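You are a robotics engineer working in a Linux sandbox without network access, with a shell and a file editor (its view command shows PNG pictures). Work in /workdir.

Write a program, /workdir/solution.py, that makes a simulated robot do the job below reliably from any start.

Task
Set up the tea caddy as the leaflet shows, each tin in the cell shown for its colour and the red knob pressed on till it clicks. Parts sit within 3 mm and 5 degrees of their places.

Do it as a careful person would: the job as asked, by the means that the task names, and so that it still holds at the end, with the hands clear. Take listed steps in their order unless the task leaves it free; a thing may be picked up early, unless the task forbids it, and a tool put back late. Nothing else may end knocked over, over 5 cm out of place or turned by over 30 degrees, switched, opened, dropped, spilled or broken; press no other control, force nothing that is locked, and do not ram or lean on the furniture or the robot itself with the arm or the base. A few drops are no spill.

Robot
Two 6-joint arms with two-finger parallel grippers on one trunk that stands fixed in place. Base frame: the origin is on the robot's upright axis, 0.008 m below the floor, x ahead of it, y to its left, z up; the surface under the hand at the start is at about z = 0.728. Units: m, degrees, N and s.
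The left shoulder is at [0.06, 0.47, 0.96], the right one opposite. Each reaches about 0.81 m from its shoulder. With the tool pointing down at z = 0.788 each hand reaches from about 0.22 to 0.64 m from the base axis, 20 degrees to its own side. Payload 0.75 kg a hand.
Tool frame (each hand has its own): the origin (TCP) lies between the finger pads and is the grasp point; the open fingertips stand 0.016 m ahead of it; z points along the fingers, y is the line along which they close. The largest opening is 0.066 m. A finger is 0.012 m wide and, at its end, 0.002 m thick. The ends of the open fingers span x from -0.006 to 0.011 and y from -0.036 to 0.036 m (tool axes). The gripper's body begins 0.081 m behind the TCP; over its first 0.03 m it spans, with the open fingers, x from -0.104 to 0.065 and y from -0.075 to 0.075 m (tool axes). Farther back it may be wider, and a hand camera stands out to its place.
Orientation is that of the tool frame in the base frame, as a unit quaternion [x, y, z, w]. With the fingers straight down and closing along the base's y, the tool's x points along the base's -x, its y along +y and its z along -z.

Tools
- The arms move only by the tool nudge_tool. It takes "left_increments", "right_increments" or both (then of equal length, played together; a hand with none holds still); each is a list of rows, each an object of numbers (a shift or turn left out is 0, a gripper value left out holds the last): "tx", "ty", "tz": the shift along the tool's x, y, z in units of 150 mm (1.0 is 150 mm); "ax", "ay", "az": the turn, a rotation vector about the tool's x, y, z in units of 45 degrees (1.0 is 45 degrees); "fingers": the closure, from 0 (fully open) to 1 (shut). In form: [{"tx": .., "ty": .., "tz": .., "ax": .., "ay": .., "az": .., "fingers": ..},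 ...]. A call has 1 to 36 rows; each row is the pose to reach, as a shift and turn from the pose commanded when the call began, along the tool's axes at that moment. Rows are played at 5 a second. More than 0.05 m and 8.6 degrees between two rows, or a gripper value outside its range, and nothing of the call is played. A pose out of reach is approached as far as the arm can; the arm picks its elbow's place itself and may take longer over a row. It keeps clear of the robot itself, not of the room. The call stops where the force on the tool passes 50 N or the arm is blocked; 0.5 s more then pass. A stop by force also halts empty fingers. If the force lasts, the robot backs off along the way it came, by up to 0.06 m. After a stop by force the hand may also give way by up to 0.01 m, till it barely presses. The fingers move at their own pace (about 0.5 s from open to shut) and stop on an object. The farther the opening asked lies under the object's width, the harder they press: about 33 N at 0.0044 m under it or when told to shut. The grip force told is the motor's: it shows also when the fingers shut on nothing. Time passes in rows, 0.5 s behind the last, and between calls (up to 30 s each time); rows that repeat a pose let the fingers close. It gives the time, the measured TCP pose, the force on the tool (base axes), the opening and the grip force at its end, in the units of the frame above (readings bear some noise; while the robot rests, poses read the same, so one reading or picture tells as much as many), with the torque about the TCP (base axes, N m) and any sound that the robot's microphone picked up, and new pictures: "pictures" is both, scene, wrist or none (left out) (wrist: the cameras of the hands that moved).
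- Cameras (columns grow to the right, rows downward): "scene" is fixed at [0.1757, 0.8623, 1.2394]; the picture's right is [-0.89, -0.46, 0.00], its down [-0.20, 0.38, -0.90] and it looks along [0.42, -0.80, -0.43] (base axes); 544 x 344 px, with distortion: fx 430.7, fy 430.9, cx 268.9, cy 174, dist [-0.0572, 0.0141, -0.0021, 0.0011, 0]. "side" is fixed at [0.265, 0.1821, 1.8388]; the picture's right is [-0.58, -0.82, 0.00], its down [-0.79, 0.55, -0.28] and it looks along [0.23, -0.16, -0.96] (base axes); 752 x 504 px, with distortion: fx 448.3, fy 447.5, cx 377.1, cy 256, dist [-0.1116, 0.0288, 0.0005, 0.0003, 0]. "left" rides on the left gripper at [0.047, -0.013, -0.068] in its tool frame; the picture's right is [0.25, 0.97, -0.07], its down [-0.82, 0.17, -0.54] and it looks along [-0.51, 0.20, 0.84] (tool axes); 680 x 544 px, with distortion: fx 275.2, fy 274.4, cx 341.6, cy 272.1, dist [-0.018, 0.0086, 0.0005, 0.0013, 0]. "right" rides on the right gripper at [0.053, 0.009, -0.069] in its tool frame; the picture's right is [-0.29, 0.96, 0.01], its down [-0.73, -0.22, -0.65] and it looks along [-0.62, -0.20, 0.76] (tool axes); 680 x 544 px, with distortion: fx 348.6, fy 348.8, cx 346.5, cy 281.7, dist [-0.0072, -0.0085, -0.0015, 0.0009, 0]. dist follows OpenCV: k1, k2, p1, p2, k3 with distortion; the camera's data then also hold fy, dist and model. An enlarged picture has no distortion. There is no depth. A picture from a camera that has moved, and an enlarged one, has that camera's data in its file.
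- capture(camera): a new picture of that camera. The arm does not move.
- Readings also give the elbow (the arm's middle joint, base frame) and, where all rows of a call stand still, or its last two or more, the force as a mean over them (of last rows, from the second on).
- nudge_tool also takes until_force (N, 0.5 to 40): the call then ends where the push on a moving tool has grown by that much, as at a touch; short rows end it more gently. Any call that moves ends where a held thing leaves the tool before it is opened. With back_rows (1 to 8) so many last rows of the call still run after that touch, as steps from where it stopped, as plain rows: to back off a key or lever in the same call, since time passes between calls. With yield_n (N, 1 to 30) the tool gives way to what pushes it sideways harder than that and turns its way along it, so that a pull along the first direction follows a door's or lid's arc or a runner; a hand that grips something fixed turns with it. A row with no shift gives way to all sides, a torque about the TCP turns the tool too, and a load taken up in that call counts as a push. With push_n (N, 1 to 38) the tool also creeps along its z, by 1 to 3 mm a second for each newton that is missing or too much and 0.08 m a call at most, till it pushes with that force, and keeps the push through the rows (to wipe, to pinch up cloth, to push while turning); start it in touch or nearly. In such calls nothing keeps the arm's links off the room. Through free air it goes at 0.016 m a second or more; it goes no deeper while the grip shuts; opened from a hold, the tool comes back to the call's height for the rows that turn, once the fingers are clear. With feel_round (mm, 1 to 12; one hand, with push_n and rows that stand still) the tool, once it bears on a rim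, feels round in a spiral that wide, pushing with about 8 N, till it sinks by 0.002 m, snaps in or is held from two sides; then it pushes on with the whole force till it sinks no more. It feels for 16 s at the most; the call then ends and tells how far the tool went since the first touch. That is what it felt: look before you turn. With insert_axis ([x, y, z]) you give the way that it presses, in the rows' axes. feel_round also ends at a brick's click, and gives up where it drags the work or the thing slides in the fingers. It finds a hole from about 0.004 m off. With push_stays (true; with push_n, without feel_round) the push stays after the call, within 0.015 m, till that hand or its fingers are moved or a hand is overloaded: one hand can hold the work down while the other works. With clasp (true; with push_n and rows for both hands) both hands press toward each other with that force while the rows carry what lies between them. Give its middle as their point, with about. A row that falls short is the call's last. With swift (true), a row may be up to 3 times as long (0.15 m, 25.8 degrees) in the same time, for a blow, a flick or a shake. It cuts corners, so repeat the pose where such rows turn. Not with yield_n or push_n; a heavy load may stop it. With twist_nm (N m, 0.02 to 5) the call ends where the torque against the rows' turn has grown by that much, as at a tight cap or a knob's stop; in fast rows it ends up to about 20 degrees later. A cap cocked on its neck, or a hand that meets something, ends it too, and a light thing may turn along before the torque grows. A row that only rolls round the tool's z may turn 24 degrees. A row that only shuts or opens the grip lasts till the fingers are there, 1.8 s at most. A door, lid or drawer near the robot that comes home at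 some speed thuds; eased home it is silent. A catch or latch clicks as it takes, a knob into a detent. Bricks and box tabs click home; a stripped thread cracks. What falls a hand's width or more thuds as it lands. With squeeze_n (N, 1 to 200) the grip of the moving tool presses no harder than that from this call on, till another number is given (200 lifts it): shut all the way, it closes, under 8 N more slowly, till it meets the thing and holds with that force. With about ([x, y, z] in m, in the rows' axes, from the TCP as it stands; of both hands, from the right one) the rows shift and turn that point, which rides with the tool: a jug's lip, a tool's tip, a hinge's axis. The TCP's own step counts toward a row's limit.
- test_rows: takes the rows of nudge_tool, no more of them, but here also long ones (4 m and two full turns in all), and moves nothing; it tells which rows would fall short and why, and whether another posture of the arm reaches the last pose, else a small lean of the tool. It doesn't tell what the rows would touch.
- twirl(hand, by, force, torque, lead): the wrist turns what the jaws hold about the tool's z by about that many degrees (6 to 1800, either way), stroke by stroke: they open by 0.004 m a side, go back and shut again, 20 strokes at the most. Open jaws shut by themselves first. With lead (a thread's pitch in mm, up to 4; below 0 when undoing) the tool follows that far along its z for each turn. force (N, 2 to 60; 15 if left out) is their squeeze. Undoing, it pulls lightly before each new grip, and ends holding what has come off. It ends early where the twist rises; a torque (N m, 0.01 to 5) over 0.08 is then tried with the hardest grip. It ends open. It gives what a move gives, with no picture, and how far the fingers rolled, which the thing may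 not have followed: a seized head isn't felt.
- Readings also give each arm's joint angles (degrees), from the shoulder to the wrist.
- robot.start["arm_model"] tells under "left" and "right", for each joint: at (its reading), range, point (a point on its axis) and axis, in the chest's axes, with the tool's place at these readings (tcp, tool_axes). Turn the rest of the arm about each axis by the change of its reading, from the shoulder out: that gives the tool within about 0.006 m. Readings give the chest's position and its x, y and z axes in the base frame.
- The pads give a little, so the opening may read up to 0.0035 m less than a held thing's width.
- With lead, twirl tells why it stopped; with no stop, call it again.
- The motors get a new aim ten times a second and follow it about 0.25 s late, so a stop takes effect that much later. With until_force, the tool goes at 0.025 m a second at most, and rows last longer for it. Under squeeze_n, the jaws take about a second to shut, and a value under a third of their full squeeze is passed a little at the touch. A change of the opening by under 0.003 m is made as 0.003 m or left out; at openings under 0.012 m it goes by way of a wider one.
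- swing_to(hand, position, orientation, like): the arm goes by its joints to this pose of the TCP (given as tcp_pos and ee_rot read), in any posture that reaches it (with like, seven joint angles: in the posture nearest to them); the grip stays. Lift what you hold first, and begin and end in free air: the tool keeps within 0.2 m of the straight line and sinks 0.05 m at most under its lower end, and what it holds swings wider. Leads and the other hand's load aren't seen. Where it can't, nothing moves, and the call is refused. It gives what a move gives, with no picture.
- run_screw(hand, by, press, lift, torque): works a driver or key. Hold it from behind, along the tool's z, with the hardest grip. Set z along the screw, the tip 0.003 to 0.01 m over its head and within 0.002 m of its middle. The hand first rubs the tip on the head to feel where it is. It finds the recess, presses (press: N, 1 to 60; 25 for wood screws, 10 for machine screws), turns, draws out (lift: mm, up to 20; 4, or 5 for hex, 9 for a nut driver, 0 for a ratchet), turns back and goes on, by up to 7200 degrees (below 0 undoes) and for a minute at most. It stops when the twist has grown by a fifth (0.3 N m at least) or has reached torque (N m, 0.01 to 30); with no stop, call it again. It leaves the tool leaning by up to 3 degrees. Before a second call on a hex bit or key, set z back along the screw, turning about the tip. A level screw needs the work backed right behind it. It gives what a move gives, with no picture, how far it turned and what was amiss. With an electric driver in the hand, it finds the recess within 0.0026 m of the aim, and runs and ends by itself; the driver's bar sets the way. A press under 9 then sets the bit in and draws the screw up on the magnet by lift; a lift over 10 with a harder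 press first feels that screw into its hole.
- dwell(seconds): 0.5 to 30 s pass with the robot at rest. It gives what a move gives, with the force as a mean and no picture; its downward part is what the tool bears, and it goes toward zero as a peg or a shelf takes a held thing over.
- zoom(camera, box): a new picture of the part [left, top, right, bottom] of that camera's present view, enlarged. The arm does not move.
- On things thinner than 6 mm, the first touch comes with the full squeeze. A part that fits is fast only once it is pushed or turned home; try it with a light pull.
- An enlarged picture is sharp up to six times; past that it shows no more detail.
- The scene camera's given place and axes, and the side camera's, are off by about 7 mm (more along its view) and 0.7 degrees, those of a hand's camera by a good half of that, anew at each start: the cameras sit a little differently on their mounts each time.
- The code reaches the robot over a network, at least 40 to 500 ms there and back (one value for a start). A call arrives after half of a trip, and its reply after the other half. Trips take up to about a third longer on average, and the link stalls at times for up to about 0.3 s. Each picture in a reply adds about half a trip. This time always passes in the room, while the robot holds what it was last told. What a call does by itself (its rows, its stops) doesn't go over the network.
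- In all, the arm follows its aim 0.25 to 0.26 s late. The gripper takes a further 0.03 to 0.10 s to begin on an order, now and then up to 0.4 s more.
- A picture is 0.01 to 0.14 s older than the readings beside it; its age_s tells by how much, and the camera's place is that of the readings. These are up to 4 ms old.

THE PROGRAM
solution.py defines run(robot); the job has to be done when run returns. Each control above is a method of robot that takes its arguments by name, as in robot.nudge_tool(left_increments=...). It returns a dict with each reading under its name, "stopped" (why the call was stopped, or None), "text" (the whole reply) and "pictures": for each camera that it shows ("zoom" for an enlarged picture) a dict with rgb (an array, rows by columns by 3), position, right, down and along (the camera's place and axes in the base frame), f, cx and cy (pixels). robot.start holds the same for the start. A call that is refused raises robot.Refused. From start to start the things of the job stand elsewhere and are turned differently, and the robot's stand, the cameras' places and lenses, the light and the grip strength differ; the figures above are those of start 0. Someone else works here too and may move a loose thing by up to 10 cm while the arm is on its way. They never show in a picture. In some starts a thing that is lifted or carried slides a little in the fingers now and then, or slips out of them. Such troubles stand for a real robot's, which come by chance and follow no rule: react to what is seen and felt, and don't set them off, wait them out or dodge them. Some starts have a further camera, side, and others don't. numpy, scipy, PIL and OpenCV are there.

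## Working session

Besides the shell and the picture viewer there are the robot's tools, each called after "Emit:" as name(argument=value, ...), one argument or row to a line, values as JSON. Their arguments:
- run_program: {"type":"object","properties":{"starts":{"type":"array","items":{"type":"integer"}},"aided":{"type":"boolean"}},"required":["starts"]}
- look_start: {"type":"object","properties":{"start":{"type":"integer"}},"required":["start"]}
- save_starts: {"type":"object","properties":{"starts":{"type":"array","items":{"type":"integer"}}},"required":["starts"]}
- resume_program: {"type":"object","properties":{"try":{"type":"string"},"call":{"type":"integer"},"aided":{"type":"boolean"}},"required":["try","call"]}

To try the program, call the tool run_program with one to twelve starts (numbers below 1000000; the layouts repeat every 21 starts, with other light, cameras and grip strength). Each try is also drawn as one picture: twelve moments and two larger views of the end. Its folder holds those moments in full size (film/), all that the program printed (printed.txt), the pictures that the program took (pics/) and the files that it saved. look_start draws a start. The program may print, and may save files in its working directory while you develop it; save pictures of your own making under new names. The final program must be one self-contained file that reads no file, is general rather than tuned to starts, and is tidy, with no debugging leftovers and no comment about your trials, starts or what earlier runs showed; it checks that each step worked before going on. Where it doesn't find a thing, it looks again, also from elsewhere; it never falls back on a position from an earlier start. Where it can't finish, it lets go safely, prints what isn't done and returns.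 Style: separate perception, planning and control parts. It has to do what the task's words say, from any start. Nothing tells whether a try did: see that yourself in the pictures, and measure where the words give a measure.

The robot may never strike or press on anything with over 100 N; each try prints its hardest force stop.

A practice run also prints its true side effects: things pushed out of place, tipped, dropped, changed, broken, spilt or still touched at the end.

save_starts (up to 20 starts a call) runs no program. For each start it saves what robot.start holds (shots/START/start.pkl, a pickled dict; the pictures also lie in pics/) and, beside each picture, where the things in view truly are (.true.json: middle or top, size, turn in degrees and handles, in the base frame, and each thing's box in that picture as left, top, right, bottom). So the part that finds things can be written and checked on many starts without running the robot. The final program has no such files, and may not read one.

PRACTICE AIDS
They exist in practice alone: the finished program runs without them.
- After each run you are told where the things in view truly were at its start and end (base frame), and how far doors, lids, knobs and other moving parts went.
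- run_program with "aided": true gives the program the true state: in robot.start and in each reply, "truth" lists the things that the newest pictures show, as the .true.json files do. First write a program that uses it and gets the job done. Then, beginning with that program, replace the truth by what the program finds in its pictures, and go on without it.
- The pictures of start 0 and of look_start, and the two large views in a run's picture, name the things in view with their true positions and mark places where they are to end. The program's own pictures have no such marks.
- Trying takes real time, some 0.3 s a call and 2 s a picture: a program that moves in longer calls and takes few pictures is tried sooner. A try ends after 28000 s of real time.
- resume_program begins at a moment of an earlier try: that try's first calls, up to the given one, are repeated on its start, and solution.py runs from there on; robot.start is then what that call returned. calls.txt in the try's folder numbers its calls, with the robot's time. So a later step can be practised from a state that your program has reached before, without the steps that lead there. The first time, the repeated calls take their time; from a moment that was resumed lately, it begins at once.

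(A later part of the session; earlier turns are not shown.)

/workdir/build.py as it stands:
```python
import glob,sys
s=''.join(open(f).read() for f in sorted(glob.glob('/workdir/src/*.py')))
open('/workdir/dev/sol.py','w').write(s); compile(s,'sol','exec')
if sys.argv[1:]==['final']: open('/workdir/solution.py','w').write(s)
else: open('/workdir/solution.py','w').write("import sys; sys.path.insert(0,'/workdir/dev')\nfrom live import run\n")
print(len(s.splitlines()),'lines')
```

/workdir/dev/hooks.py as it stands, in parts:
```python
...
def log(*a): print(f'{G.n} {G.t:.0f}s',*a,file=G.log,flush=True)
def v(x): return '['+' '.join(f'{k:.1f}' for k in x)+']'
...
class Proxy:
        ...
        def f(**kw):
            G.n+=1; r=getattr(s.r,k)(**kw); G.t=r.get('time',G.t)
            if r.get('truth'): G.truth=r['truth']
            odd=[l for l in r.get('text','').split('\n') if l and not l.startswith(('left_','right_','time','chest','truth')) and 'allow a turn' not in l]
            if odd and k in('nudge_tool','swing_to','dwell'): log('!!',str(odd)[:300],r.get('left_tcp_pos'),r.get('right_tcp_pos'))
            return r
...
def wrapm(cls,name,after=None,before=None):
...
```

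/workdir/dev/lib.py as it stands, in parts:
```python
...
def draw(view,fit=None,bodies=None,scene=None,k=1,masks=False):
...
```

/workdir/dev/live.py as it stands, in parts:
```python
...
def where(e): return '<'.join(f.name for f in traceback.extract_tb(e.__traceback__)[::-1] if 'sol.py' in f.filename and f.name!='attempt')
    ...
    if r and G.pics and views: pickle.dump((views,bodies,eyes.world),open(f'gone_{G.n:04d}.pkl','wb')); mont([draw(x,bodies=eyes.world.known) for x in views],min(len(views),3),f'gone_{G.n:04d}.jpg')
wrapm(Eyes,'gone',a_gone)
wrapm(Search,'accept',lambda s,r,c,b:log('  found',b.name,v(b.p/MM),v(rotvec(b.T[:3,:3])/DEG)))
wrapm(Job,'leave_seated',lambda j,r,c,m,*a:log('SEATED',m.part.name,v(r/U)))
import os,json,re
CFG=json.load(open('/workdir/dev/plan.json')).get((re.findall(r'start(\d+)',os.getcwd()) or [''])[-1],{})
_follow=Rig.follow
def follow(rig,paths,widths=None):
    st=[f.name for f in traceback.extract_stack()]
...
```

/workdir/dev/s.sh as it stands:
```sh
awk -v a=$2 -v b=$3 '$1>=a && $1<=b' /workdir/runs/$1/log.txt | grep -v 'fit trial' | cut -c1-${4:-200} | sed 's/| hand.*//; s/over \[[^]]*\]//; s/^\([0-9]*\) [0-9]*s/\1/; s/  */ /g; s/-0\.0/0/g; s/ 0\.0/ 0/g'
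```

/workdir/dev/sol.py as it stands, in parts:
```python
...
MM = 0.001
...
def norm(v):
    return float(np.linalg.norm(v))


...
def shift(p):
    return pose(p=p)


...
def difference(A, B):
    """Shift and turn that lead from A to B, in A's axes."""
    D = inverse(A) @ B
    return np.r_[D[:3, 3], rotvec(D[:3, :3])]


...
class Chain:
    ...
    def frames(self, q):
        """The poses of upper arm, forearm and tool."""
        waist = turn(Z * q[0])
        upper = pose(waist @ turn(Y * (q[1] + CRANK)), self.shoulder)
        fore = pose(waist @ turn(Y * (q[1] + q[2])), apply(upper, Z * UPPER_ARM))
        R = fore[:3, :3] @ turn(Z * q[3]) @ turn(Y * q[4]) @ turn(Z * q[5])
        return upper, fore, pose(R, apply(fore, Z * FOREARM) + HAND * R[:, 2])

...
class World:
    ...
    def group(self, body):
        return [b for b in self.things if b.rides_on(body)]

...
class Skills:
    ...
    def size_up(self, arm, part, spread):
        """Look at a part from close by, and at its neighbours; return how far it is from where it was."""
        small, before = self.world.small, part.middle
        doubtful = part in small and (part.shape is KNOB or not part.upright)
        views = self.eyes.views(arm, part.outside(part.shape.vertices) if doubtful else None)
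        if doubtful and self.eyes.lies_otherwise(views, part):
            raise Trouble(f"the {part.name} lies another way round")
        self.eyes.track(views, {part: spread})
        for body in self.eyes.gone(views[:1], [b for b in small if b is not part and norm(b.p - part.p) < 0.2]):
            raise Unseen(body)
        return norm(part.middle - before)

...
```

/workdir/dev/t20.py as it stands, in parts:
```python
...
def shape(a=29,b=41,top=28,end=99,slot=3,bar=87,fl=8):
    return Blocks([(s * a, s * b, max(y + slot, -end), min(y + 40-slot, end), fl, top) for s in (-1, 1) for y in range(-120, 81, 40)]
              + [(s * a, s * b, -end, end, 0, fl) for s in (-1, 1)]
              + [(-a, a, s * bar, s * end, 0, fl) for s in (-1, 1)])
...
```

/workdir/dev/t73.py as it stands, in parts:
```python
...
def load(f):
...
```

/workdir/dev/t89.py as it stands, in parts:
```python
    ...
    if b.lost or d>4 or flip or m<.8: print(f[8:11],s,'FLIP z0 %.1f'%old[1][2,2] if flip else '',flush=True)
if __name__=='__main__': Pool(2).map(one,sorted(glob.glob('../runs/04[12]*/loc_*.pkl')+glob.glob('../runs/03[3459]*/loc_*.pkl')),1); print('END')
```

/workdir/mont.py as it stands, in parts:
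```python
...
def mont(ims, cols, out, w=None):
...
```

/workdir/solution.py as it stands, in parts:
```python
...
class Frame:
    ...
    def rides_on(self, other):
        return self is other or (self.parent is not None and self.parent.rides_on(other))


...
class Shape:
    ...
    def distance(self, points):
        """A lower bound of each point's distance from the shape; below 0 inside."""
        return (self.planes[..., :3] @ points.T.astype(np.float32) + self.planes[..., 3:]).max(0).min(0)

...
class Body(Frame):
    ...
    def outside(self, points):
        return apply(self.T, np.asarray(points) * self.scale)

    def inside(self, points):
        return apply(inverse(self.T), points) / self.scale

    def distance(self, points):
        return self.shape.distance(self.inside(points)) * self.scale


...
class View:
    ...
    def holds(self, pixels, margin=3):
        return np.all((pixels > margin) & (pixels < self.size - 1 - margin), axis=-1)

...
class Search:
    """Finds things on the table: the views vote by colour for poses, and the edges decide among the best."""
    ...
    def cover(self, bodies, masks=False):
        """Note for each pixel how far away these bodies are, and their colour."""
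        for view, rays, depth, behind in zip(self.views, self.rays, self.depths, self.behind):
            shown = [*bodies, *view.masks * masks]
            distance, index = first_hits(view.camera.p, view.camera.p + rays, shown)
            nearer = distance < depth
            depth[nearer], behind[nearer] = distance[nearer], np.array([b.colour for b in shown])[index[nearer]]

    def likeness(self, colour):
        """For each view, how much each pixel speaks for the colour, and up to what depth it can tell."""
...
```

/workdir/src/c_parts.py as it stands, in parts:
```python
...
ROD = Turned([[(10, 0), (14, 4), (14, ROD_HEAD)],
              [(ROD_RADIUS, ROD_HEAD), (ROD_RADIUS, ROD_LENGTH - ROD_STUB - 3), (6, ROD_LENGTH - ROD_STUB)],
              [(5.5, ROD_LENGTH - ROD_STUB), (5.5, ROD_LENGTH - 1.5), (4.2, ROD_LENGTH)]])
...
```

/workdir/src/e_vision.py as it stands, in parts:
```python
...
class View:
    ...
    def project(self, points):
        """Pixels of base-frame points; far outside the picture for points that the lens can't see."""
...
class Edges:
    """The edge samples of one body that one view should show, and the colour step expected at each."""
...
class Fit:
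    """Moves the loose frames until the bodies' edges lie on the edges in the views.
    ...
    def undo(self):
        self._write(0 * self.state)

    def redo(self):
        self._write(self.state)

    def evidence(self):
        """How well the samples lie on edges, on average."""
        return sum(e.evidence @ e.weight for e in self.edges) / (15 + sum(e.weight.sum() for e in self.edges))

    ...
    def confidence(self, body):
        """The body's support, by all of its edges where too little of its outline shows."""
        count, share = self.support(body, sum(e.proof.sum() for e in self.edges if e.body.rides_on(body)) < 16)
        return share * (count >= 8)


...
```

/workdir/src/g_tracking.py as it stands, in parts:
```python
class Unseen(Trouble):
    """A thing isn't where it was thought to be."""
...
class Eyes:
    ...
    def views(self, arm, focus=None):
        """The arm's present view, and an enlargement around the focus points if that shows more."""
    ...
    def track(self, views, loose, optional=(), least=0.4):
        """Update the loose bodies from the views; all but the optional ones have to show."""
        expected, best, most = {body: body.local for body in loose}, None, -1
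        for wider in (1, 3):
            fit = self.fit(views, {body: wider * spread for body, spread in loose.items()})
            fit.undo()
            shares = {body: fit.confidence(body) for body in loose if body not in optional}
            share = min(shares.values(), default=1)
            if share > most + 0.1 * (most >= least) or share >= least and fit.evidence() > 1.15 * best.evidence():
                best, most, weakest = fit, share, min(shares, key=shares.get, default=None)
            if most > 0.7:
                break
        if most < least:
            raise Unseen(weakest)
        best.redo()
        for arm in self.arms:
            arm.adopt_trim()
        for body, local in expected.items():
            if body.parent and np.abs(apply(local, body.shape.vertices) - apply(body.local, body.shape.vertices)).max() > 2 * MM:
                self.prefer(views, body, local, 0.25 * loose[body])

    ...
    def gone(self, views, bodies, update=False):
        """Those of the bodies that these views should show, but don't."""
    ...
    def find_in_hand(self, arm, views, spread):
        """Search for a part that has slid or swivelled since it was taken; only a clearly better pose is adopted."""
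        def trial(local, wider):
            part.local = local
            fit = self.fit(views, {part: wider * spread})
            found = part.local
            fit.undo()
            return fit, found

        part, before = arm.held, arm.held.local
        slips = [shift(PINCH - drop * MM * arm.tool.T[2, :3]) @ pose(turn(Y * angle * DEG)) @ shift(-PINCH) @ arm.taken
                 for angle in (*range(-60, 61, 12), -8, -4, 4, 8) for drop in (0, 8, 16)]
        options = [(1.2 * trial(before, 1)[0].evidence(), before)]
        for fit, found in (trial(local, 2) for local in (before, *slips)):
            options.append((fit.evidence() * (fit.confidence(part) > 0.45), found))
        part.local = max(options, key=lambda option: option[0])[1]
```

View /workdir/v/a.png

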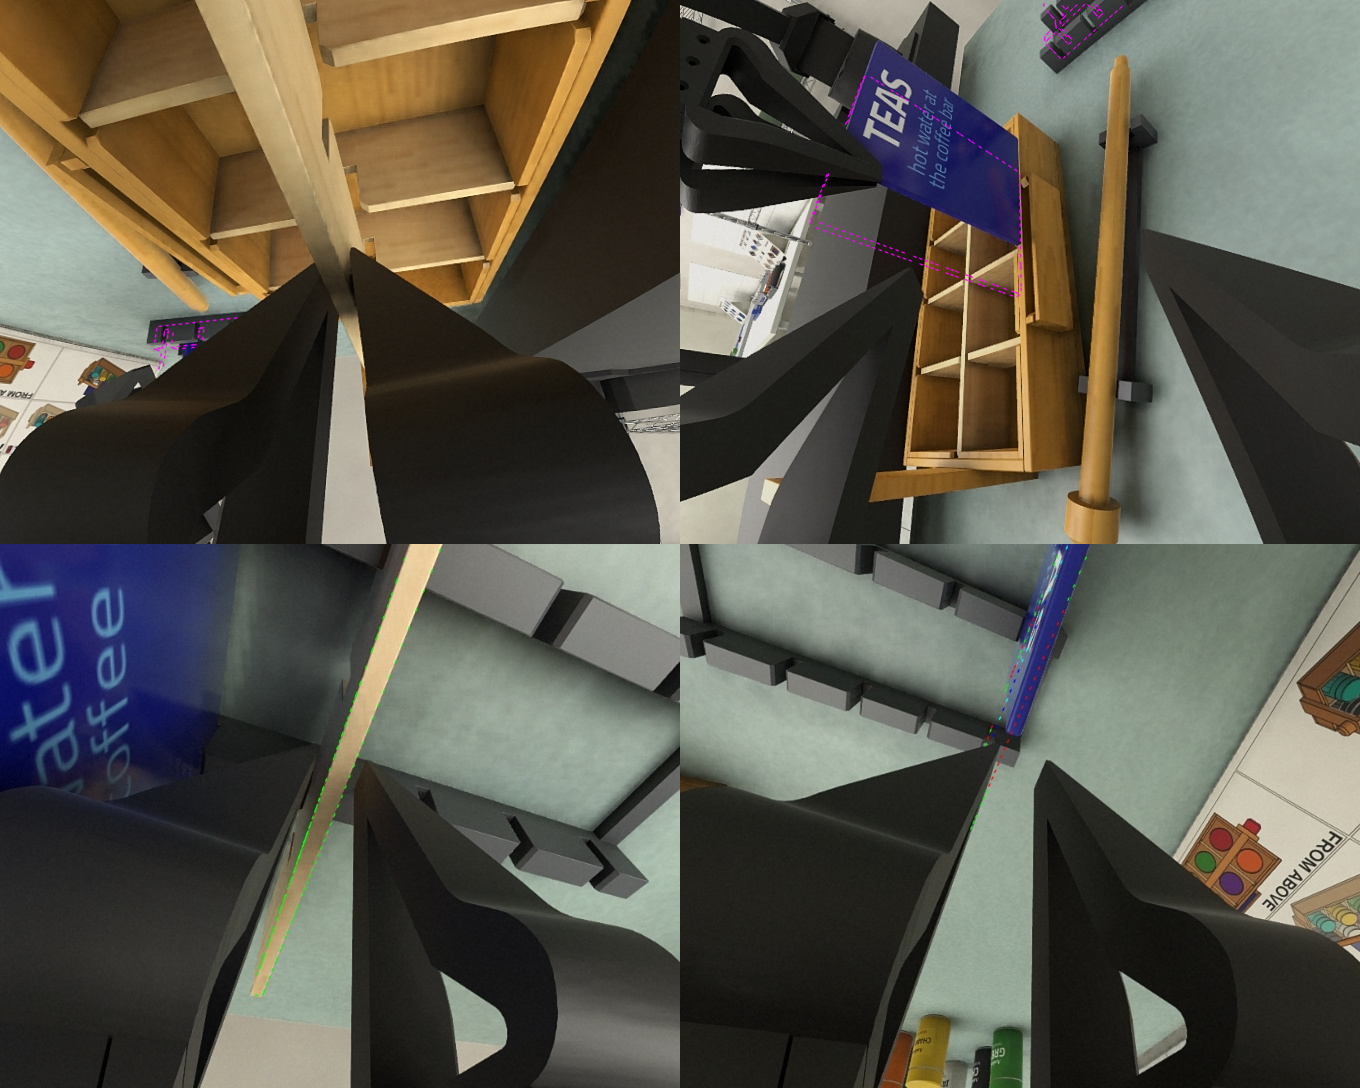

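```bash
cd /workdir && PYTHONPATH=. python3 - <<'E'
from dev.ed import *
sub('j_skills','''        small, before = self.world.small, part.middle
''','''        small, rack, before = self.world.small, self.world.rack, part.middle
''')
sub('j_skills','''        for body in self.eyes.gone(views[:1], [b for b in small if b is not part and norm(b.p - part.p) < 0.2]):
''','''        near = [b for b in small if b is not part and norm(b.p - part.p) < 0.2]
        for body in self.eyes.gone(views[:1], near + [rack] * (part.parent is rack and not self.planner.variety)):
''')
cut('g_tracking','        expected, best, most = {body','        best.redo()','''        def trial(wider):
            fit = self.fit(views, {body: wider * spread for body, spread in loose.items()})
            fit.undo()
            return fit, np.array([fit.confidence(body) for body in needed] + [1])

        needed, expected = [body for body in loose if body not in optional], {body: body.local for body in loose}
        best, shares = trial(1)
        if shares.min() <= 0.7:
            fit, wide = trial(3)
            better = shares.min() < least or wide.sum() > shares.sum() + 0.1 or fit.evidence() > 1.15 * best.evidence()
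            if better and wide.min() >= least:
                best, shares = fit, wide
        if shares.min() < least:
            raise Unseen(needed[shares.argmin()])
''')
sub('g_tracking','''for drop in (0, 8, 16)]
''','''for drop in (0, 8, 16)]
        slips += [arm.taken @ shift(aside * MM * (Z if part.shape is ROD else X)) for aside in (-42, -28, -14, 14, 28, 42)]
''')
sub('dev/live.py',"wrapm(Eyes,'gone',a_gone)","""wrapm(Eyes,'gone',a_gone)
_sup=Fit.support
def sup(s,*a,**k):
    r=_sup(s,*a,**k)
    if sys._getframe(1).f_code.co_name=='gone' and s.frames[0].name=='rack': log('  rackgone',sum(e.proof.sum() for e in s.edges),'%d %.2f'%r,v(difference(s.starts[0],s.frames[0].local)/U))
    return r
Fit.support=sup""")
E
sed -n 36,66p src/g_tracking.py; bash dev/s.sh 043_start297 85 300 140 | grep -v "settle\| feed\|travel\|WATCH\|move_by"
```

```text
    def fit(self, views, loose, rounds=(1.0, 0.5, 0.2, 0.06)):
        """Fit the loose bodies with the dividers that stand in them, and trim the poses of the hands that look."""
        bodies = [*loose, *(b for b in self.world.known if b.shape in (SHORT, LONG) and b.parent in loose and b not in loose)]
        looking = [arm for arm in self.arms if any(view.camera is arm.camera for view in views)]
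        hands = {arm.tool: spreads(1.0, 0.3) for arm in looking}
        return Fit(list(itertools.product(views, bodies)), [*self.world.known, self.world.trunk], {**loose, **hands}, rounds)

    def track(self, views, loose, optional=(), least=0.4):
        """Update the loose bodies from the views; all but the optional ones have to show."""
        def trial(wider):
            fit = self.fit(views, {body: wider * spread for body, spread in loose.items()})
            fit.undo()
            return fit, np.array([fit.confidence(body) for body in needed] + [1])

        needed, expected = [body for body in loose if body not in optional], {body: body.local for body in loose}
        best, shares = trial(1)
        if shares.min() <= 0.7:
            fit, wide = trial(3)
            better = shares.min() < least or wide.sum() > shares.sum() + 0.1 or fit.evidence() > 1.15 * best.evidence()
            if better and wide.min() >= least:
                best, shares = fit, wide
        if shares.min() < least:
            raise Unseen(needed[shares.argmin()])
        best.redo()
        for arm in self.arms:
            arm.adopt_trim()
        for body, local in expected.items():
            if body.parent and np.abs(apply(local, body.shape.vertices) - apply(body.local, body.shape.vertices)).max() > 2 * MM:
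                self.prefer(views, body, local, 0.25 * loose[body])

    def evidence_for(self, views, part, local, spread, rounds=(1, 0.4)):
85 fit size_up | caddy 121 0.82 [0.0 0.7 0 0.1 0.1 0.1] 
87 fit reach_for | caddy 117 0.86 [0.0 -0.1 0 0 0 0.1] 
90 fit size_up | caddy 114 0.93 [0.1 -0.1 -0.1 -0.1 -0.1 -0.2] 
94 fit reach_for | caddy 125 0.91 [0.0 -0.1 0 0 0 0] 
95 . grip l 2 [626.2 188.6 841.7] w 9.0 F [-1.4 -0.4 0.3]
95 . grip r 2 [558.4 -72.2 840.6] w 41.0 F [-2.3 -1.1 -0.2]
96 . carry l 10 [625.5 188.9 951.5] w 9.0 F [-6.8 3.3 -3.7]
96 . carry r 10 [558.0 -71.4 949.4] w 41.0 F [-4.5 -2.9 -2.5]
97 . carry l 2 [625.0 187.3 952.1] w 9.0 F [7.7 -4.2 1.5]
97 . carry r 2 [558.2 -73.1 956.4] w 41.0 F [-5.6 -3.0 -5.6]
98 . carry l 11 [472.6 182.1 951.5] w 9.0 F [4.1 -3.7 -1.5]
98 . carry r 11 [437.7 -83.7 952.9] w 41.0 F [4.5 5.2 -1.8]
99 . carry l 15 [293.0 172.5 917.3] w 9.0 F [0.2 -2.8 -0.6]
99 . carry r 15 [294.7 -95.8 916.8] w 41.0 F [0.8 2.0 1.8]
100 . set_down l 3 [291.7 172.3 911.4] w 9.0 F [0.5 -1.4 -0.9]
100 . set_down r 3 [294.0 -95.9 910.6] w 41.0 F [0.5 0.9 1.2]
101 . set_down l 4 [291.8 173.1 901.8] w 9.0 F [-0.8 0 -1.5]
101 . set_down r 4 [294.5 -95.3 901.3] w 41.0 F [-0.3 0.9 0.8]
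102 . set_down l 4 [292.2 172.8 893.1] w 9.0 F [0.3 -1.0 -1.0]
102 . set_down r 4 [294.8 -95.5 892.5] w 41.0 F [0.0 1.0 1.3]
103 . set_down l 4 [293.5 171.7 884.9] w 9.0 F [-0.9 -0.7 -0.6]
103 . set_down r 4 [295.3 -96.7 883.9] w 41.0 F [-0.1 1.3 1.6]
104 . set_down l 4 [293.2 172.5 875.8] w 9.0 F [0.4 -1.6 -1.1]
104 . set_down r 4 [294.9 -95.8 873.7] w 41.0 F [0.1 1.1 0.1]
105 . set_down l 4 [292.8 172.7 867.2] w 9.0 F [-0.1 -1.7 -0.4]
105 . set_down r 3 [293.7 -95.8 865.5] w 41.0 F [0.6 1.9 -0.7]
106 . set_down l 4 [292.9 172.5 856.9] w 9.0 F [-0.2 0.2 -0.6]
106 . set_down r 4 [294.9 -95.9 856.2] w 41.0 F [-0.3 1.8 -0.1]
107 . set_down l 4 [293.3 172.5 848.5] w 9.0 F [0.4 0.5 -1.0]
107 . set_down r 4 [295.3 -96.0 847.0] w 41.0 F [0.0 -0.1 0.6]
108 . set_down l 4 [295.0 174.1 841.3] w 9.0 F [-0.4 1.7 2.4]
108 . set_down r 4 [296.3 -94.1 844.7] w 41.1 F [-1.3 -0.7 6.2]
109 . ease l 2 [294.8 174.2 841.2] w 9.0 F [1.2 -0.5 -0.1]
109 LET_GO left
110 . grip l 2 [294.8 173.7 841.2] w 33.0 F [1.3 -1.5 -0.3]
112 . ease r 3 [296.8 -94.2 844.7] w 41.0 F [-0.5 -0.3 1.0]
112 LET_GO right
113 . grip r 2 [297.5 -94.5 844.5] w 65.0 F [1.4 1.1 -1.0]
118 fit carry | caddy 243 0.98 [-0.2 0.6 0.3 0 0.1 0.2] 
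118 SLOT_IN short divider
120 fit size_up | short divider 71 0.82 [0.1 0 -0.1 -0.1 0.1 0.4] 
122 fit reach_for | short divider 61 0.82 [-0.1 0 -0.1 -0.1 0 0] 
122 TAKE left short divider
123 . grip l 2 [500.1 341.9 763.0] w 3.5 F [-2.1 0.2 2.5]
124 TESTDROP ['short', 'withdraw', 0.95] [493.3 378.3 775.1]
125 . grip l 2 [499.4 341.8 794.7] w 15.5 F [0.7 -0.1 -2.0]
126 . grip l 2 [498.9 341.2 795.0] w 0 F [0.6 -0.6 -1.3]
126 RECOVER short divider
126 SURVEY
168 found short divider [228.3 -10.3 716.9] [-1.3 2.1 -90.1]
168 SLOT_IN short divider
168 PRINT 168 Trouble: no grip for the short divider. plan_lift<pass_on<plan_plate<slo
168 RECOVER short divider
168 REVIEW short divider
175 gone [] of 1
175 found short divider [229.8 2.2 725.8] [-1.6 1.8 -90.0]
175 SLOT_IN short divider
177 fit size_up | short divider 33 0.79 [-1.0 0.3 0.2 0.6 0 0.1] 
180 fit reach_for | short divider 38 0.74 [-0.3 0 0.1 -0.2 0 0] 
180 TAKE right short divider
181 . grip r 2 [231.0 25.7 766.8] w 9.0 F [-0.6 -2.7 4.3]
181 LET_GO right
182 . grip r 2 [231.0 25.5 766.4] w 17.0 F [-1.4 -4.3 1.1]
183 PRINT 183 Trouble: the short divider isn't where it was expected. take<pick<pass_on<plan_plate<slo
183 RECOVER short divider
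184 REVIEW short divider
191 gone [] of 1
191 found short divider [227.8 3.2 725.4] [-1.3 1.8 -89.9]
191 SLOT_IN short divider
194 fit size_up | short divider 30 0.80 [0.0 -0.4 0 -0.8 0 -0.3] 
196 RECOVER short divider
197 REVIEW short divider
204 gone ['caddy'] of 1
204 found caddy [283.6 -14.9 716.7] [0.2 0.1 -90.4]
204 CARRY caddy
206 fit size_up | caddy 103 0.93 [0.8 -0.2 -0.6 0 0 0.1] 
208 fit reach_for | caddy 93 0.91 [-0.2 0.2 0 0 0 0] 
212 fit size_up | caddy 73 0.86 [-1.7 -0.7 0.5 0 -0.1 -0.2] 
214 fit reach_for | caddy 68 0.59 [-0.1 0.1 -0.1 0 0 0] 
214 fit reach_for | caddy 68 0.55 [-0.2 0.2 -0.3 0 0 0] 
217 . grip l 2 [286.0 117.5 840.4] w 9.0 F [2.7 -3.2 -0.4]
217 . grip r 2 [284.0 -146.7 840.1] w 9.0 F [0.7 -0.4 5.1]
218 . carry l 10 [285.6 115.8 958.5] w 9.0 F [-0.5 0.2 -4.8]
218 . carry r 10 [284.8 -148.2 957.3] w 9.0 F [-1.4 0.1 -3.6]
219 . carry l 2 [286.0 115.7 959.6] w 9.0 F [-0.2 0.1 -3.9]
219 . carry r 2 [285.0 -148.4 958.5] w 9.0 F [-0.2 1.2 -2.2]
220 . carry l 6 [290.7 131.7 960.3] w 9.0 F [2.2 -5.5 -2.3]
220 . carry r 6 [289.0 -132.2 959.3] w 9.0 F [-1.4 -2.9 -3.2]
221 . carry l 12 [297.2 150.8 879.7] w 9.0 F [2.1 -3.6 -2.2]
221 . carry r 12 [297.5 -113.6 879.0] w 9.0 F [-2.4 -4.0 -2.5]
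222 . set_down l 3 [297.4 150.7 873.4] w 9.0 F [-1.1 -0.6 0.9]
222 . set_down r 3 [296.8 -113.8 873.2] w 9.0 F [1.5 1.0 -0.7]
223 . set_down l 4 [297.2 151.1 864.7] w 9.0 F [0.5 -0.6 -0.8]
223 . set_down r 4 [296.4 -113.2 864.5] w 9.0 F [0.8 0.3 -0.9]
224 . set_down l 4 [296.7 151.4 855.0] w 9.0 F [0.8 0.3 -0.4]
224 . set_down r 4 [296.8 -113.2 854.5] w 9.0 F [-0.3 -0.3 -0.5]
225 . set_down l 4 [297.1 150.5 847.3] w 9.0 F [-0.3 -0.6 1.0]
225 . set_down r 3 [296.8 -114.1 846.3] w 9.0 F [-0.3 0.6 -0.5]
226 . set_down l 4 [296.3 150.7 840.8] w 9.0 F [-0.3 1.0 6.9]
226 . set_down r 4 [296.7 -113.9 840.4] w 9.0 F [-1.1 -1.9 4.4]
227 . ease l 2 [296.2 150.8 840.8] w 9.0 F [0.2 -0.5 0.6]
227 LET_GO left
228 . grip l 2 [296.4 149.8 840.7] w 33.0 F [1.6 -2.5 0.5]
230 . ease r 2 [296.8 -113.7 840.4] w 9.0 F [-0.3 0.5 2.4]
230 LET_GO right
231 . grip r 2 [296.8 -114.1 840.4] w 33.0 F [-0.3 -0.8 0.8]
236 fit carry | caddy 175 0.94 [0.6 -0.5 0.4 0 0.1 0.2] 
236 SLOT_IN short divider
239 fit size_up | short divider 31 0.75 [-0.3 0.7 0.1 1.3 0 0.2] 
241 fit reach_for | short divider 37 0.70 [-0.2 0 0.1 -0.2 0 0] 
241 fit reach_for | short divider 38 0.80 [0.2 0 -0.3 2.5 0 -0.1] 
242 TAKE right short divider
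243 . grip r 2 [226.9 2.0 766.3] w 9.0 F [-0.7 0.1 3.0]
243 LET_GO right
244 . grip r 2 [226.9 2.0 766.3] w 17.0 F [-0.1 0.7 1.9]
245 PRINT 245 Trouble: the short divider isn't where it was expected. take<pick<pass_on<plan_plate<slo
245 RECOVER short divider
248 REVIEW short divider
255 gone [] of 2
255 found short divider [225.5 -48.1 763.9] [126.2 -126.5 -0.1]
255 SLOT_IN short divider
255 PRINT 255 Trouble: no grip for the short divider. plan_lift<pass_on<plan_plate<slo
255 RECOVER short divider
257 REVIEW short divider
264 gone [] of 2
264 found short divider [357.5 -34.0 717.8] [2.0 3.8 89.1]
264 SLOT_IN short divider
266 fit size_up | short divider 28 0.60 [-0.1 -0.7 0 -0.4 0 -0.1] 
266 fit size_up | short divider 17 0.60 [0.1 -3.5 0 -1.9 0 2.3] 
270 fit reach_for | short divider 18 0.60 [0.1 0.4 0 0.3 0 0.2] 
270 fit reach_for | short divider 19 0.61 [0.2 0.8 0 1.1 0 1.0] 
272 TAKE right short divider
273 . grip r 2 [358.0 -64.5 759.4] w 9.0 F [-0.5 -0.5 0]
273 LET_GO right
274 . grip r 2 [358.6 -63.8 759.1] w 17.0 F [2.0 2.4 -2.5]
275 PRINT 275 Trouble: the short divider isn't where it was expected. take<pick<pass_on<plan_plate<slo
275 RECOVER short divider
278 REVIEW short divider
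285 gone [] of 5
285 found short divider [293.4 -110.0 725.3] [-3.0 0 0.9]
285 SLOT_IN short divider
288 fit size_up | short divider 12 0.80 [0 -1.3 0.1 0 0 0.2] 
291 fit reach_for | short divider 13 0.77 [0.3 0 0 0 0 -0.1] 
293 RECOVER short divider
296 REVIEW short divider
```

```bash
cd /workdir && awk '$1>=124 && $1<=129' runs/043_start297/log.txt | cut -c1-200; cat runs/043_start297/printed.txt | cut -c1-900; cd dev; cat > t93.py <<'E'
from hooks import *
ims=[]
views,b,w,c=pickle.load(open(f'../runs/043_start297/loc_0168.pkl','rb'))
for t in (w.rack,w.caddy):
  for x in sorted(views,key=lambda x:-len(Edges(x,t,w.known)))[:3]:
        im=np.array(draw(x,bodies=[b,*w.group(t)],scene=w.known)); p=x.project(t.middle); h=int(x.focal[0]*.17/norm(t.middle-x.camera.p))*2
        ims.append(cv2.resize(cv2.getRectSubPix(im,(h,h),tuple(map(float,p))),(440,440)))
mont(ims,3,'../v/a.png')
E
python3 t93.py
```

```text
124 212s    . move_by l 6 [498.8 342.2 793.8] over [5.0 -1.1 9.2] w 3.5 F [-0.5 0.9 -2.5]
124 212s TESTDROP ['short', 'withdraw', 0.95] [493.3 378.3 775.1]
125 213s    . grip l 2 [499.4 341.8 794.7] over [4.4 -0.7 8.3] w 15.5 F [0.7 -0.1 -2.0]
126 214s    . grip l 2 [498.9 341.2 795.0] over [5.0 -0.1 8.0] w 0.0 F [0.6 -0.6 -1.3]
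126 214s PRINT 126 Trouble: TEST. move_by<withdraw<fetch<slot_in
126 214s RECOVER short divider
126 214s SURVEY
129 220s    . travel r 15 [339.9 -333.8 1052.4] over [1.5 0.6 4.6] w 65.0 F [0.4 0.4 -2.3]
52 TEST. move_by<withdraw<fetch<park<clea| 126 TEST. move_by<withdraw<fetch<slot_in| 168 no grip for the short divider. plan_lift<pass_on<plan_plate<slo| 183  short divider unseen. take<pick<pass_on<plan_plate<slo| 196 something is in the right hand's way. settle<reach_for<pick<pass_on<pl| 245  short divider unseen. take<pick<pass_on<plan_plate<slo| 255 no grip for the short divider. plan_lift<pass_on<plan_plate<slo| 275  short divider unseen. take<pick<pass_on<plan_plate<slo| 293 something is in the right hand's way. settle<reach_for<pick<fetch<slot| 303 no grip for the short divider. plan_lift<pass_on<plan_plate<slo| GAVE UP JUDGE n=2 worst caddy 170.9 
```

View /workdir/v/a.png

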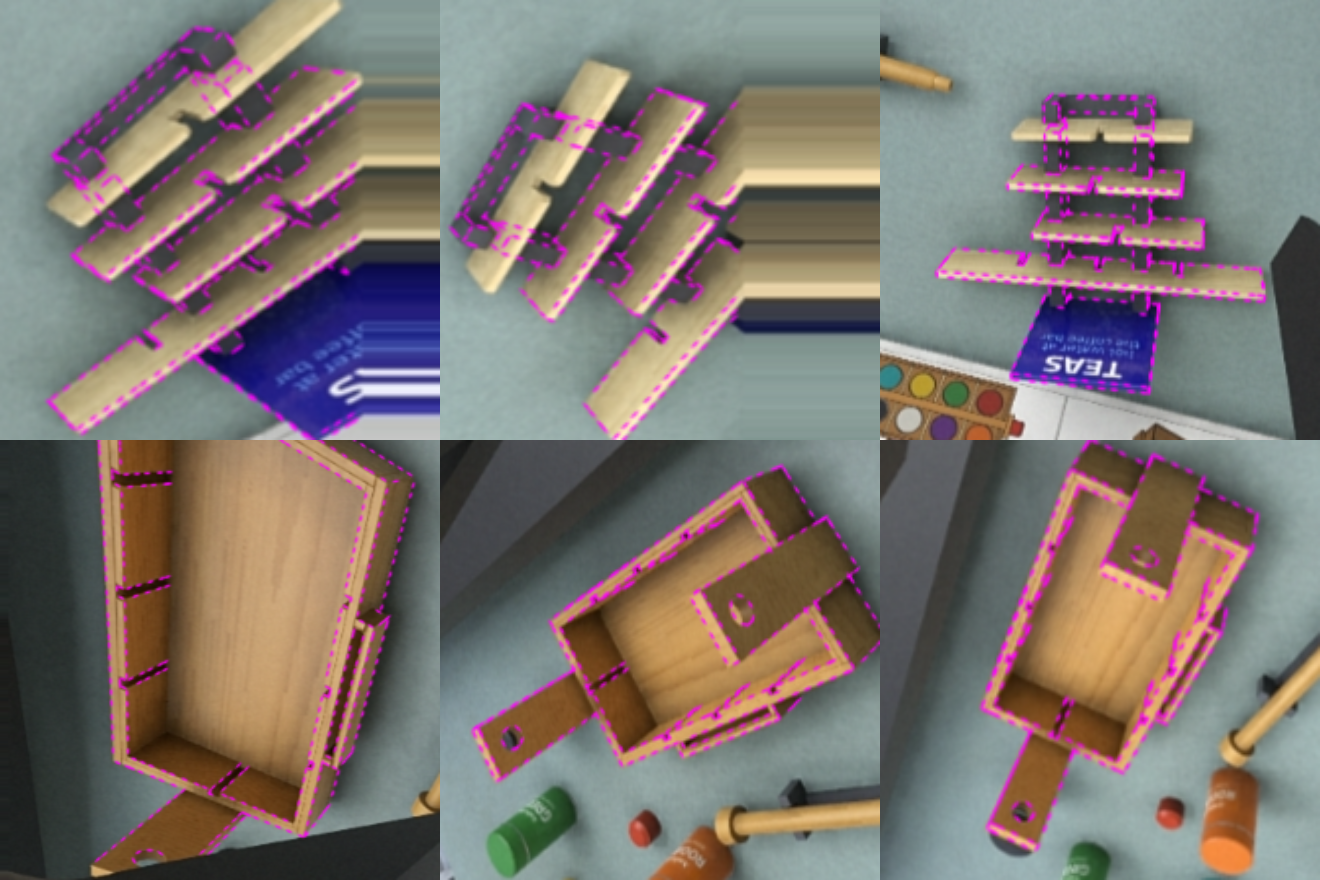

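```bash
cd /workdir; python3 build.py; cp bak/solution_036.py solution.py; cd dev; cat t89.py | cut -c1-250; cat ../src/d_world.py | sed -n 20,90p; cat > t94.py <<'E'
from hooks import *
from multiprocessing import Pool
def share(views,w,b):
    pts=np.random.default_rng(0).uniform(b.shape.vertices.min(0),b.shape.vertices.max(0),(300,3)); pts=b.outside(pts[b.shape.distance(pts)<0])
    others=[k for k in w.known if k is not b and not k.rides_on(b)]; inside=np.min([k.distance(pts) for k in others],0)<0
    S=Search(views,w,b.middle,(.01,.01)); S.cover(others); a=n=0
    for x,(lk,depth) in zip(views,S.likeness(b.colour)):
        p=x.project(pts); cells=np.where(x.holds(p),(p+.5)//4@(1,x.size[0]//4),0).astype(int)
        free=x.holds(p)&(np.linalg.norm(pts-x.camera.p,axis=1)<depth[cells]); a+=(lk[cells]*free).sum(); n+=free.sum()
    return a/max(n,1),n/len(pts)/len(views),inside.mean()
def one(f):
    views,b,w,c=pickle.load(open(f,'rb'))
    if b.lost: return
    return (*share(views,w,b),f[8:-4].replace('_start','/').replace('loc_',''),b.name)
if __name__=='__main__':
    F=[f for f in sorted(glob.glob('../runs/04[123]*/loc_*.pkl')+glob.glob('../runs/03[3459]*/loc_*.pkl')) if int(f[-8:-4])>44]
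    R=[r for r in Pool(2).map(one,F,1) if r]; pickle.dump(R,open('t94.pkl','wb')); print(len(R))
    for r in sorted(R)[:42]+[r for r in sorted(R)[42:] if r[2]>.05 or '297' in r[3]]: print('%.2f vis %.2f in %.2f %s %s'%r)
E
time python3 t94.py
```

```text
2976 lines
# regression of locate on all saved loc files
from t78 import *
from multiprocessing import Pool
def one(f):
    try: s,b,old,m=test(f)
    except Exception as e: return print(f,repr(e))
    d=norm(b.middle-old[0])/MM; flip=b.T[:3,2]@old[1][:3,2]<.95
    if b.lost or d>4 or flip or m<.8: print(f[8:11],s,'FLIP z0 %.1f'%old[1][2,2] if flip else '',flush=True)
if __name__=='__main__': Pool(2).map(one,sorted(glob.glob('../runs/04[12]*/loc_*.pkl')+glob.glob('../runs/03[3459]*/loc_*.pkl')),1); print('END')
        self.things.append(Body(name, shape, colour, pose(turn(-Z * np.pi / 2))))
        self.things[-1].lost = True
        return self.things[-1]

    def measure(self):
        """The caddy tells the table's height and the size of all parts."""
        self.table, self.scale = self.caddy.p[2], self.caddy.scale
        for body in self.things:
            body.scale = self.scale

    @property
    def known(self):
        return [body for body in self.things if not body.lost]

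    @property
    def missing(self):
        return [body for body in self.things if body.lost]

    @property
    def small(self):
        """The tins and the knob, as far as they are loose on the table."""
        return [body for body in self.known if body.shape in (TIN, KNOB) and body.parent is None]

    @property
    def floor(self):
        """The hands stay above this height: over everything while something isn't found."""
        return self.table + (0.19 if self.missing else 0)

    def group(self, body):
        return [b for b in self.things if b.rides_on(body)]

    def lose(self, body):
        body.put(body.T)
        for b in self.group(body):
            b.lost = True

    def seat(self, x, y, z=FLOOR, yaw=0):
        return pose(turn(Z * yaw * DEG), np.array([x, y, z]) * MM * self.scale)

    def seats(self, shape):
        """The places in the caddy for parts of this shape; the cells back row first and from left to right."""
        return {SHORT: [self.seat(x, 0, yaw=90) for x in (PITCH, 0, -PITCH)], LONG: [self.seat(0, 0)],
                CARD: [self.seat(0, POCKET, POCKET_FLOOR)],
                TIN: [self.seat((k % 4 - 1.5) * PITCH, (0.5 - k // 4) * PITCH) for k in range(8)]}.get(shape, [])

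    @property
    def slots(self):
        return [self.seat(0, k * SLOT_PITCH, SLOT_FLOOR) for k in range(-2, 3)]

    @property
    def rod_to_go(self):
        """How far the rod is from home (nominal mm) once it lies in the first post's hole; else None."""
        hole = self.rod.inside(self.caddy.at(LENGTH + POST, 0, HOLE)) / MM
        return hole[2] - ROD_HEAD if norm(hole[:2]) < 6 and hole[2] < ROD_LENGTH else None

    def vacancies(self, body):
        """The body's last pose, and those of the free seats and slots into which it may have fallen."""
        poses = [self.caddy.T @ seat for seat in self.seats(body.shape) if not self.caddy.lost]
        poses += [self.rack.T @ slot for slot in self.slots if body in self.plates and not self.rack.lost]
        return [body.T] + [T for T in poses if not any(b.distance(apply(T, [(0.02, 0, 0.03)]))[0] < MM for b in self.known)]

    def carrier_of(self, body):
        """The caddy, the rack or the rod, if the body is in it or on it."""
        if body is self.knob and not self.rod.lost and norm(body.middle - self.rod.at(0, 0, ROD_LENGTH)) < 12 * MM:
            return self.rod
        if body is self.rod and self.rod_to_go is not None:
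            return self.caddy
        for carrier in (self.caddy, self.rack) if body.shape not in (CADDY, RACK, REST) else ():
            if not carrier.lost and np.all(np.abs(carrier.inside(body.middle)[:2]) < carrier.shape.vertices.max(0)[:2]):
                return carrier
        return None
285
0.00 vis 0.63 in 0.00 042/283/0485 orange tin
0.00 vis 0.79 in 0.07 042/283/0516 orange tin
0.00 vis 0.90 in 0.07 042/283/0450 orange tin
0.00 vis 0.25 in 0.00 042/275/0384 orange tin
0.00 vis 0.96 in 0.00 042/283/0463 orange tin
0.01 vis 0.45 in 0.00 042/283/0430 orange tin
0.02 vis 0.86 in 0.00 042/275/0539 orange tin
0.02 vis 0.77 in 0.00 042/275/0068 orange tin
0.05 vis 0.45 in 0.38 042/275/0418 orange tin
0.09 vis 0.70 in 0.11 042/275/0396 orange tin
0.17 vis 0.97 in 0.00 042/275/0407 orange tin
0.24 vis 0.53 in 0.25 042/275/0426 orange tin
0.29 vis 0.72 in 0.17 042/275/0372 orange tin
0.29 vis 0.61 in 0.22 042/275/0433 orange tin
0.33 vis 0.54 in 0.17 042/283/0439 orange tin
0.34 vis 0.51 in 0.14 042/283/0496 orange tin
0.40 vis 1.00 in 0.00 042/281/0572 white tin
0.41 vis 0.32 in 0.13 033/113/0067 rod
0.43 vis 1.00 in 0.00 042/281/0551 white tin
0.44 vis 0.22 in 0.15 042/283/0527 orange tin
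0.45 vis 1.00 in 0.00 041/271/0342 white tin
0.46 vis 0.26 in 0.44 042/283/0474 orange tin
0.54 vis 1.00 in 0.00 042/279/0528 white tin
0.55 vis 1.00 in 0.00 042/279/0514 white tin
0.56 vis 1.00 in 0.00 042/279/0496 white tin
0.57 vis 1.00 in 0.00 042/279/0482 white tin
0.60 vis 1.00 in 0.00 042/279/0473 white tin
0.61 vis 1.00 in 0.00 042/279/0116 short divider
0.61 vis 1.00 in 0.00 035/160/0442 white tin
0.62 vis 0.89 in 0.00 042/286/0538 red tin
0.64 vis 1.00 in 0.00 042/273/0502 white tin
0.65 vis 0.29 in 0.00 043/294/0477 card
0.70 vis 1.00 in 0.00 042/274/0584 black tin
0.70 vis 1.00 in 0.00 042/277/0059 white tin
0.71 vis 0.08 in 0.82 043/297/0175 short divider
0.71 vis 0.08 in 0.55 043/297/0264 short divider
0.71 vis 0.97 in 0.00 043/301/0466 white tin
0.71 vis 1.00 in 0.00 042/279/0602 black tin
0.72 vis 1.00 in 0.00 035/157/0410 black tin
0.73 vis 1.00 in 0.00 043/305/0266 long divider
0.73 vis 1.00 in 0.00 043/305/0528 white tin
0.73 vis 0.31 in 0.00 043/312/0069 knob
0.75 vis 0.08 in 0.95 043/297/0255 short divider
0.78 vis 1.00 in 0.00 043/297/0059 black tin
0.78 vis 0.71 in 0.09 042/279/0294 long divider
0.81 vis 0.11 in 0.06 034/130/0142 rod
0.82 vis 0.83 in 0.00 043/299/0297 long divider
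0.87 vis 0.06 in 0.84 043/297/0285 short divider
0.88 vis 1.00 in 0.01 042/280/0297 long divider
0.89 vis 0.01 in 0.98 043/297/0303 short divider
0.89 vis 0.03 in 0.57 043/297/0168 short divider
0.90 vis 0.07 in 0.88 043/297/0191 short divider
0.94 vis 0.91 in 0.00 043/297/0204 caddy
0.94 vis 0.95 in 0.08 042/289/0776 rod
0.96 vis 0.89 in 0.07 043/306/0096 short divider
real	0m26.027s
user	0m46.194s
sys	0m3.065s
```

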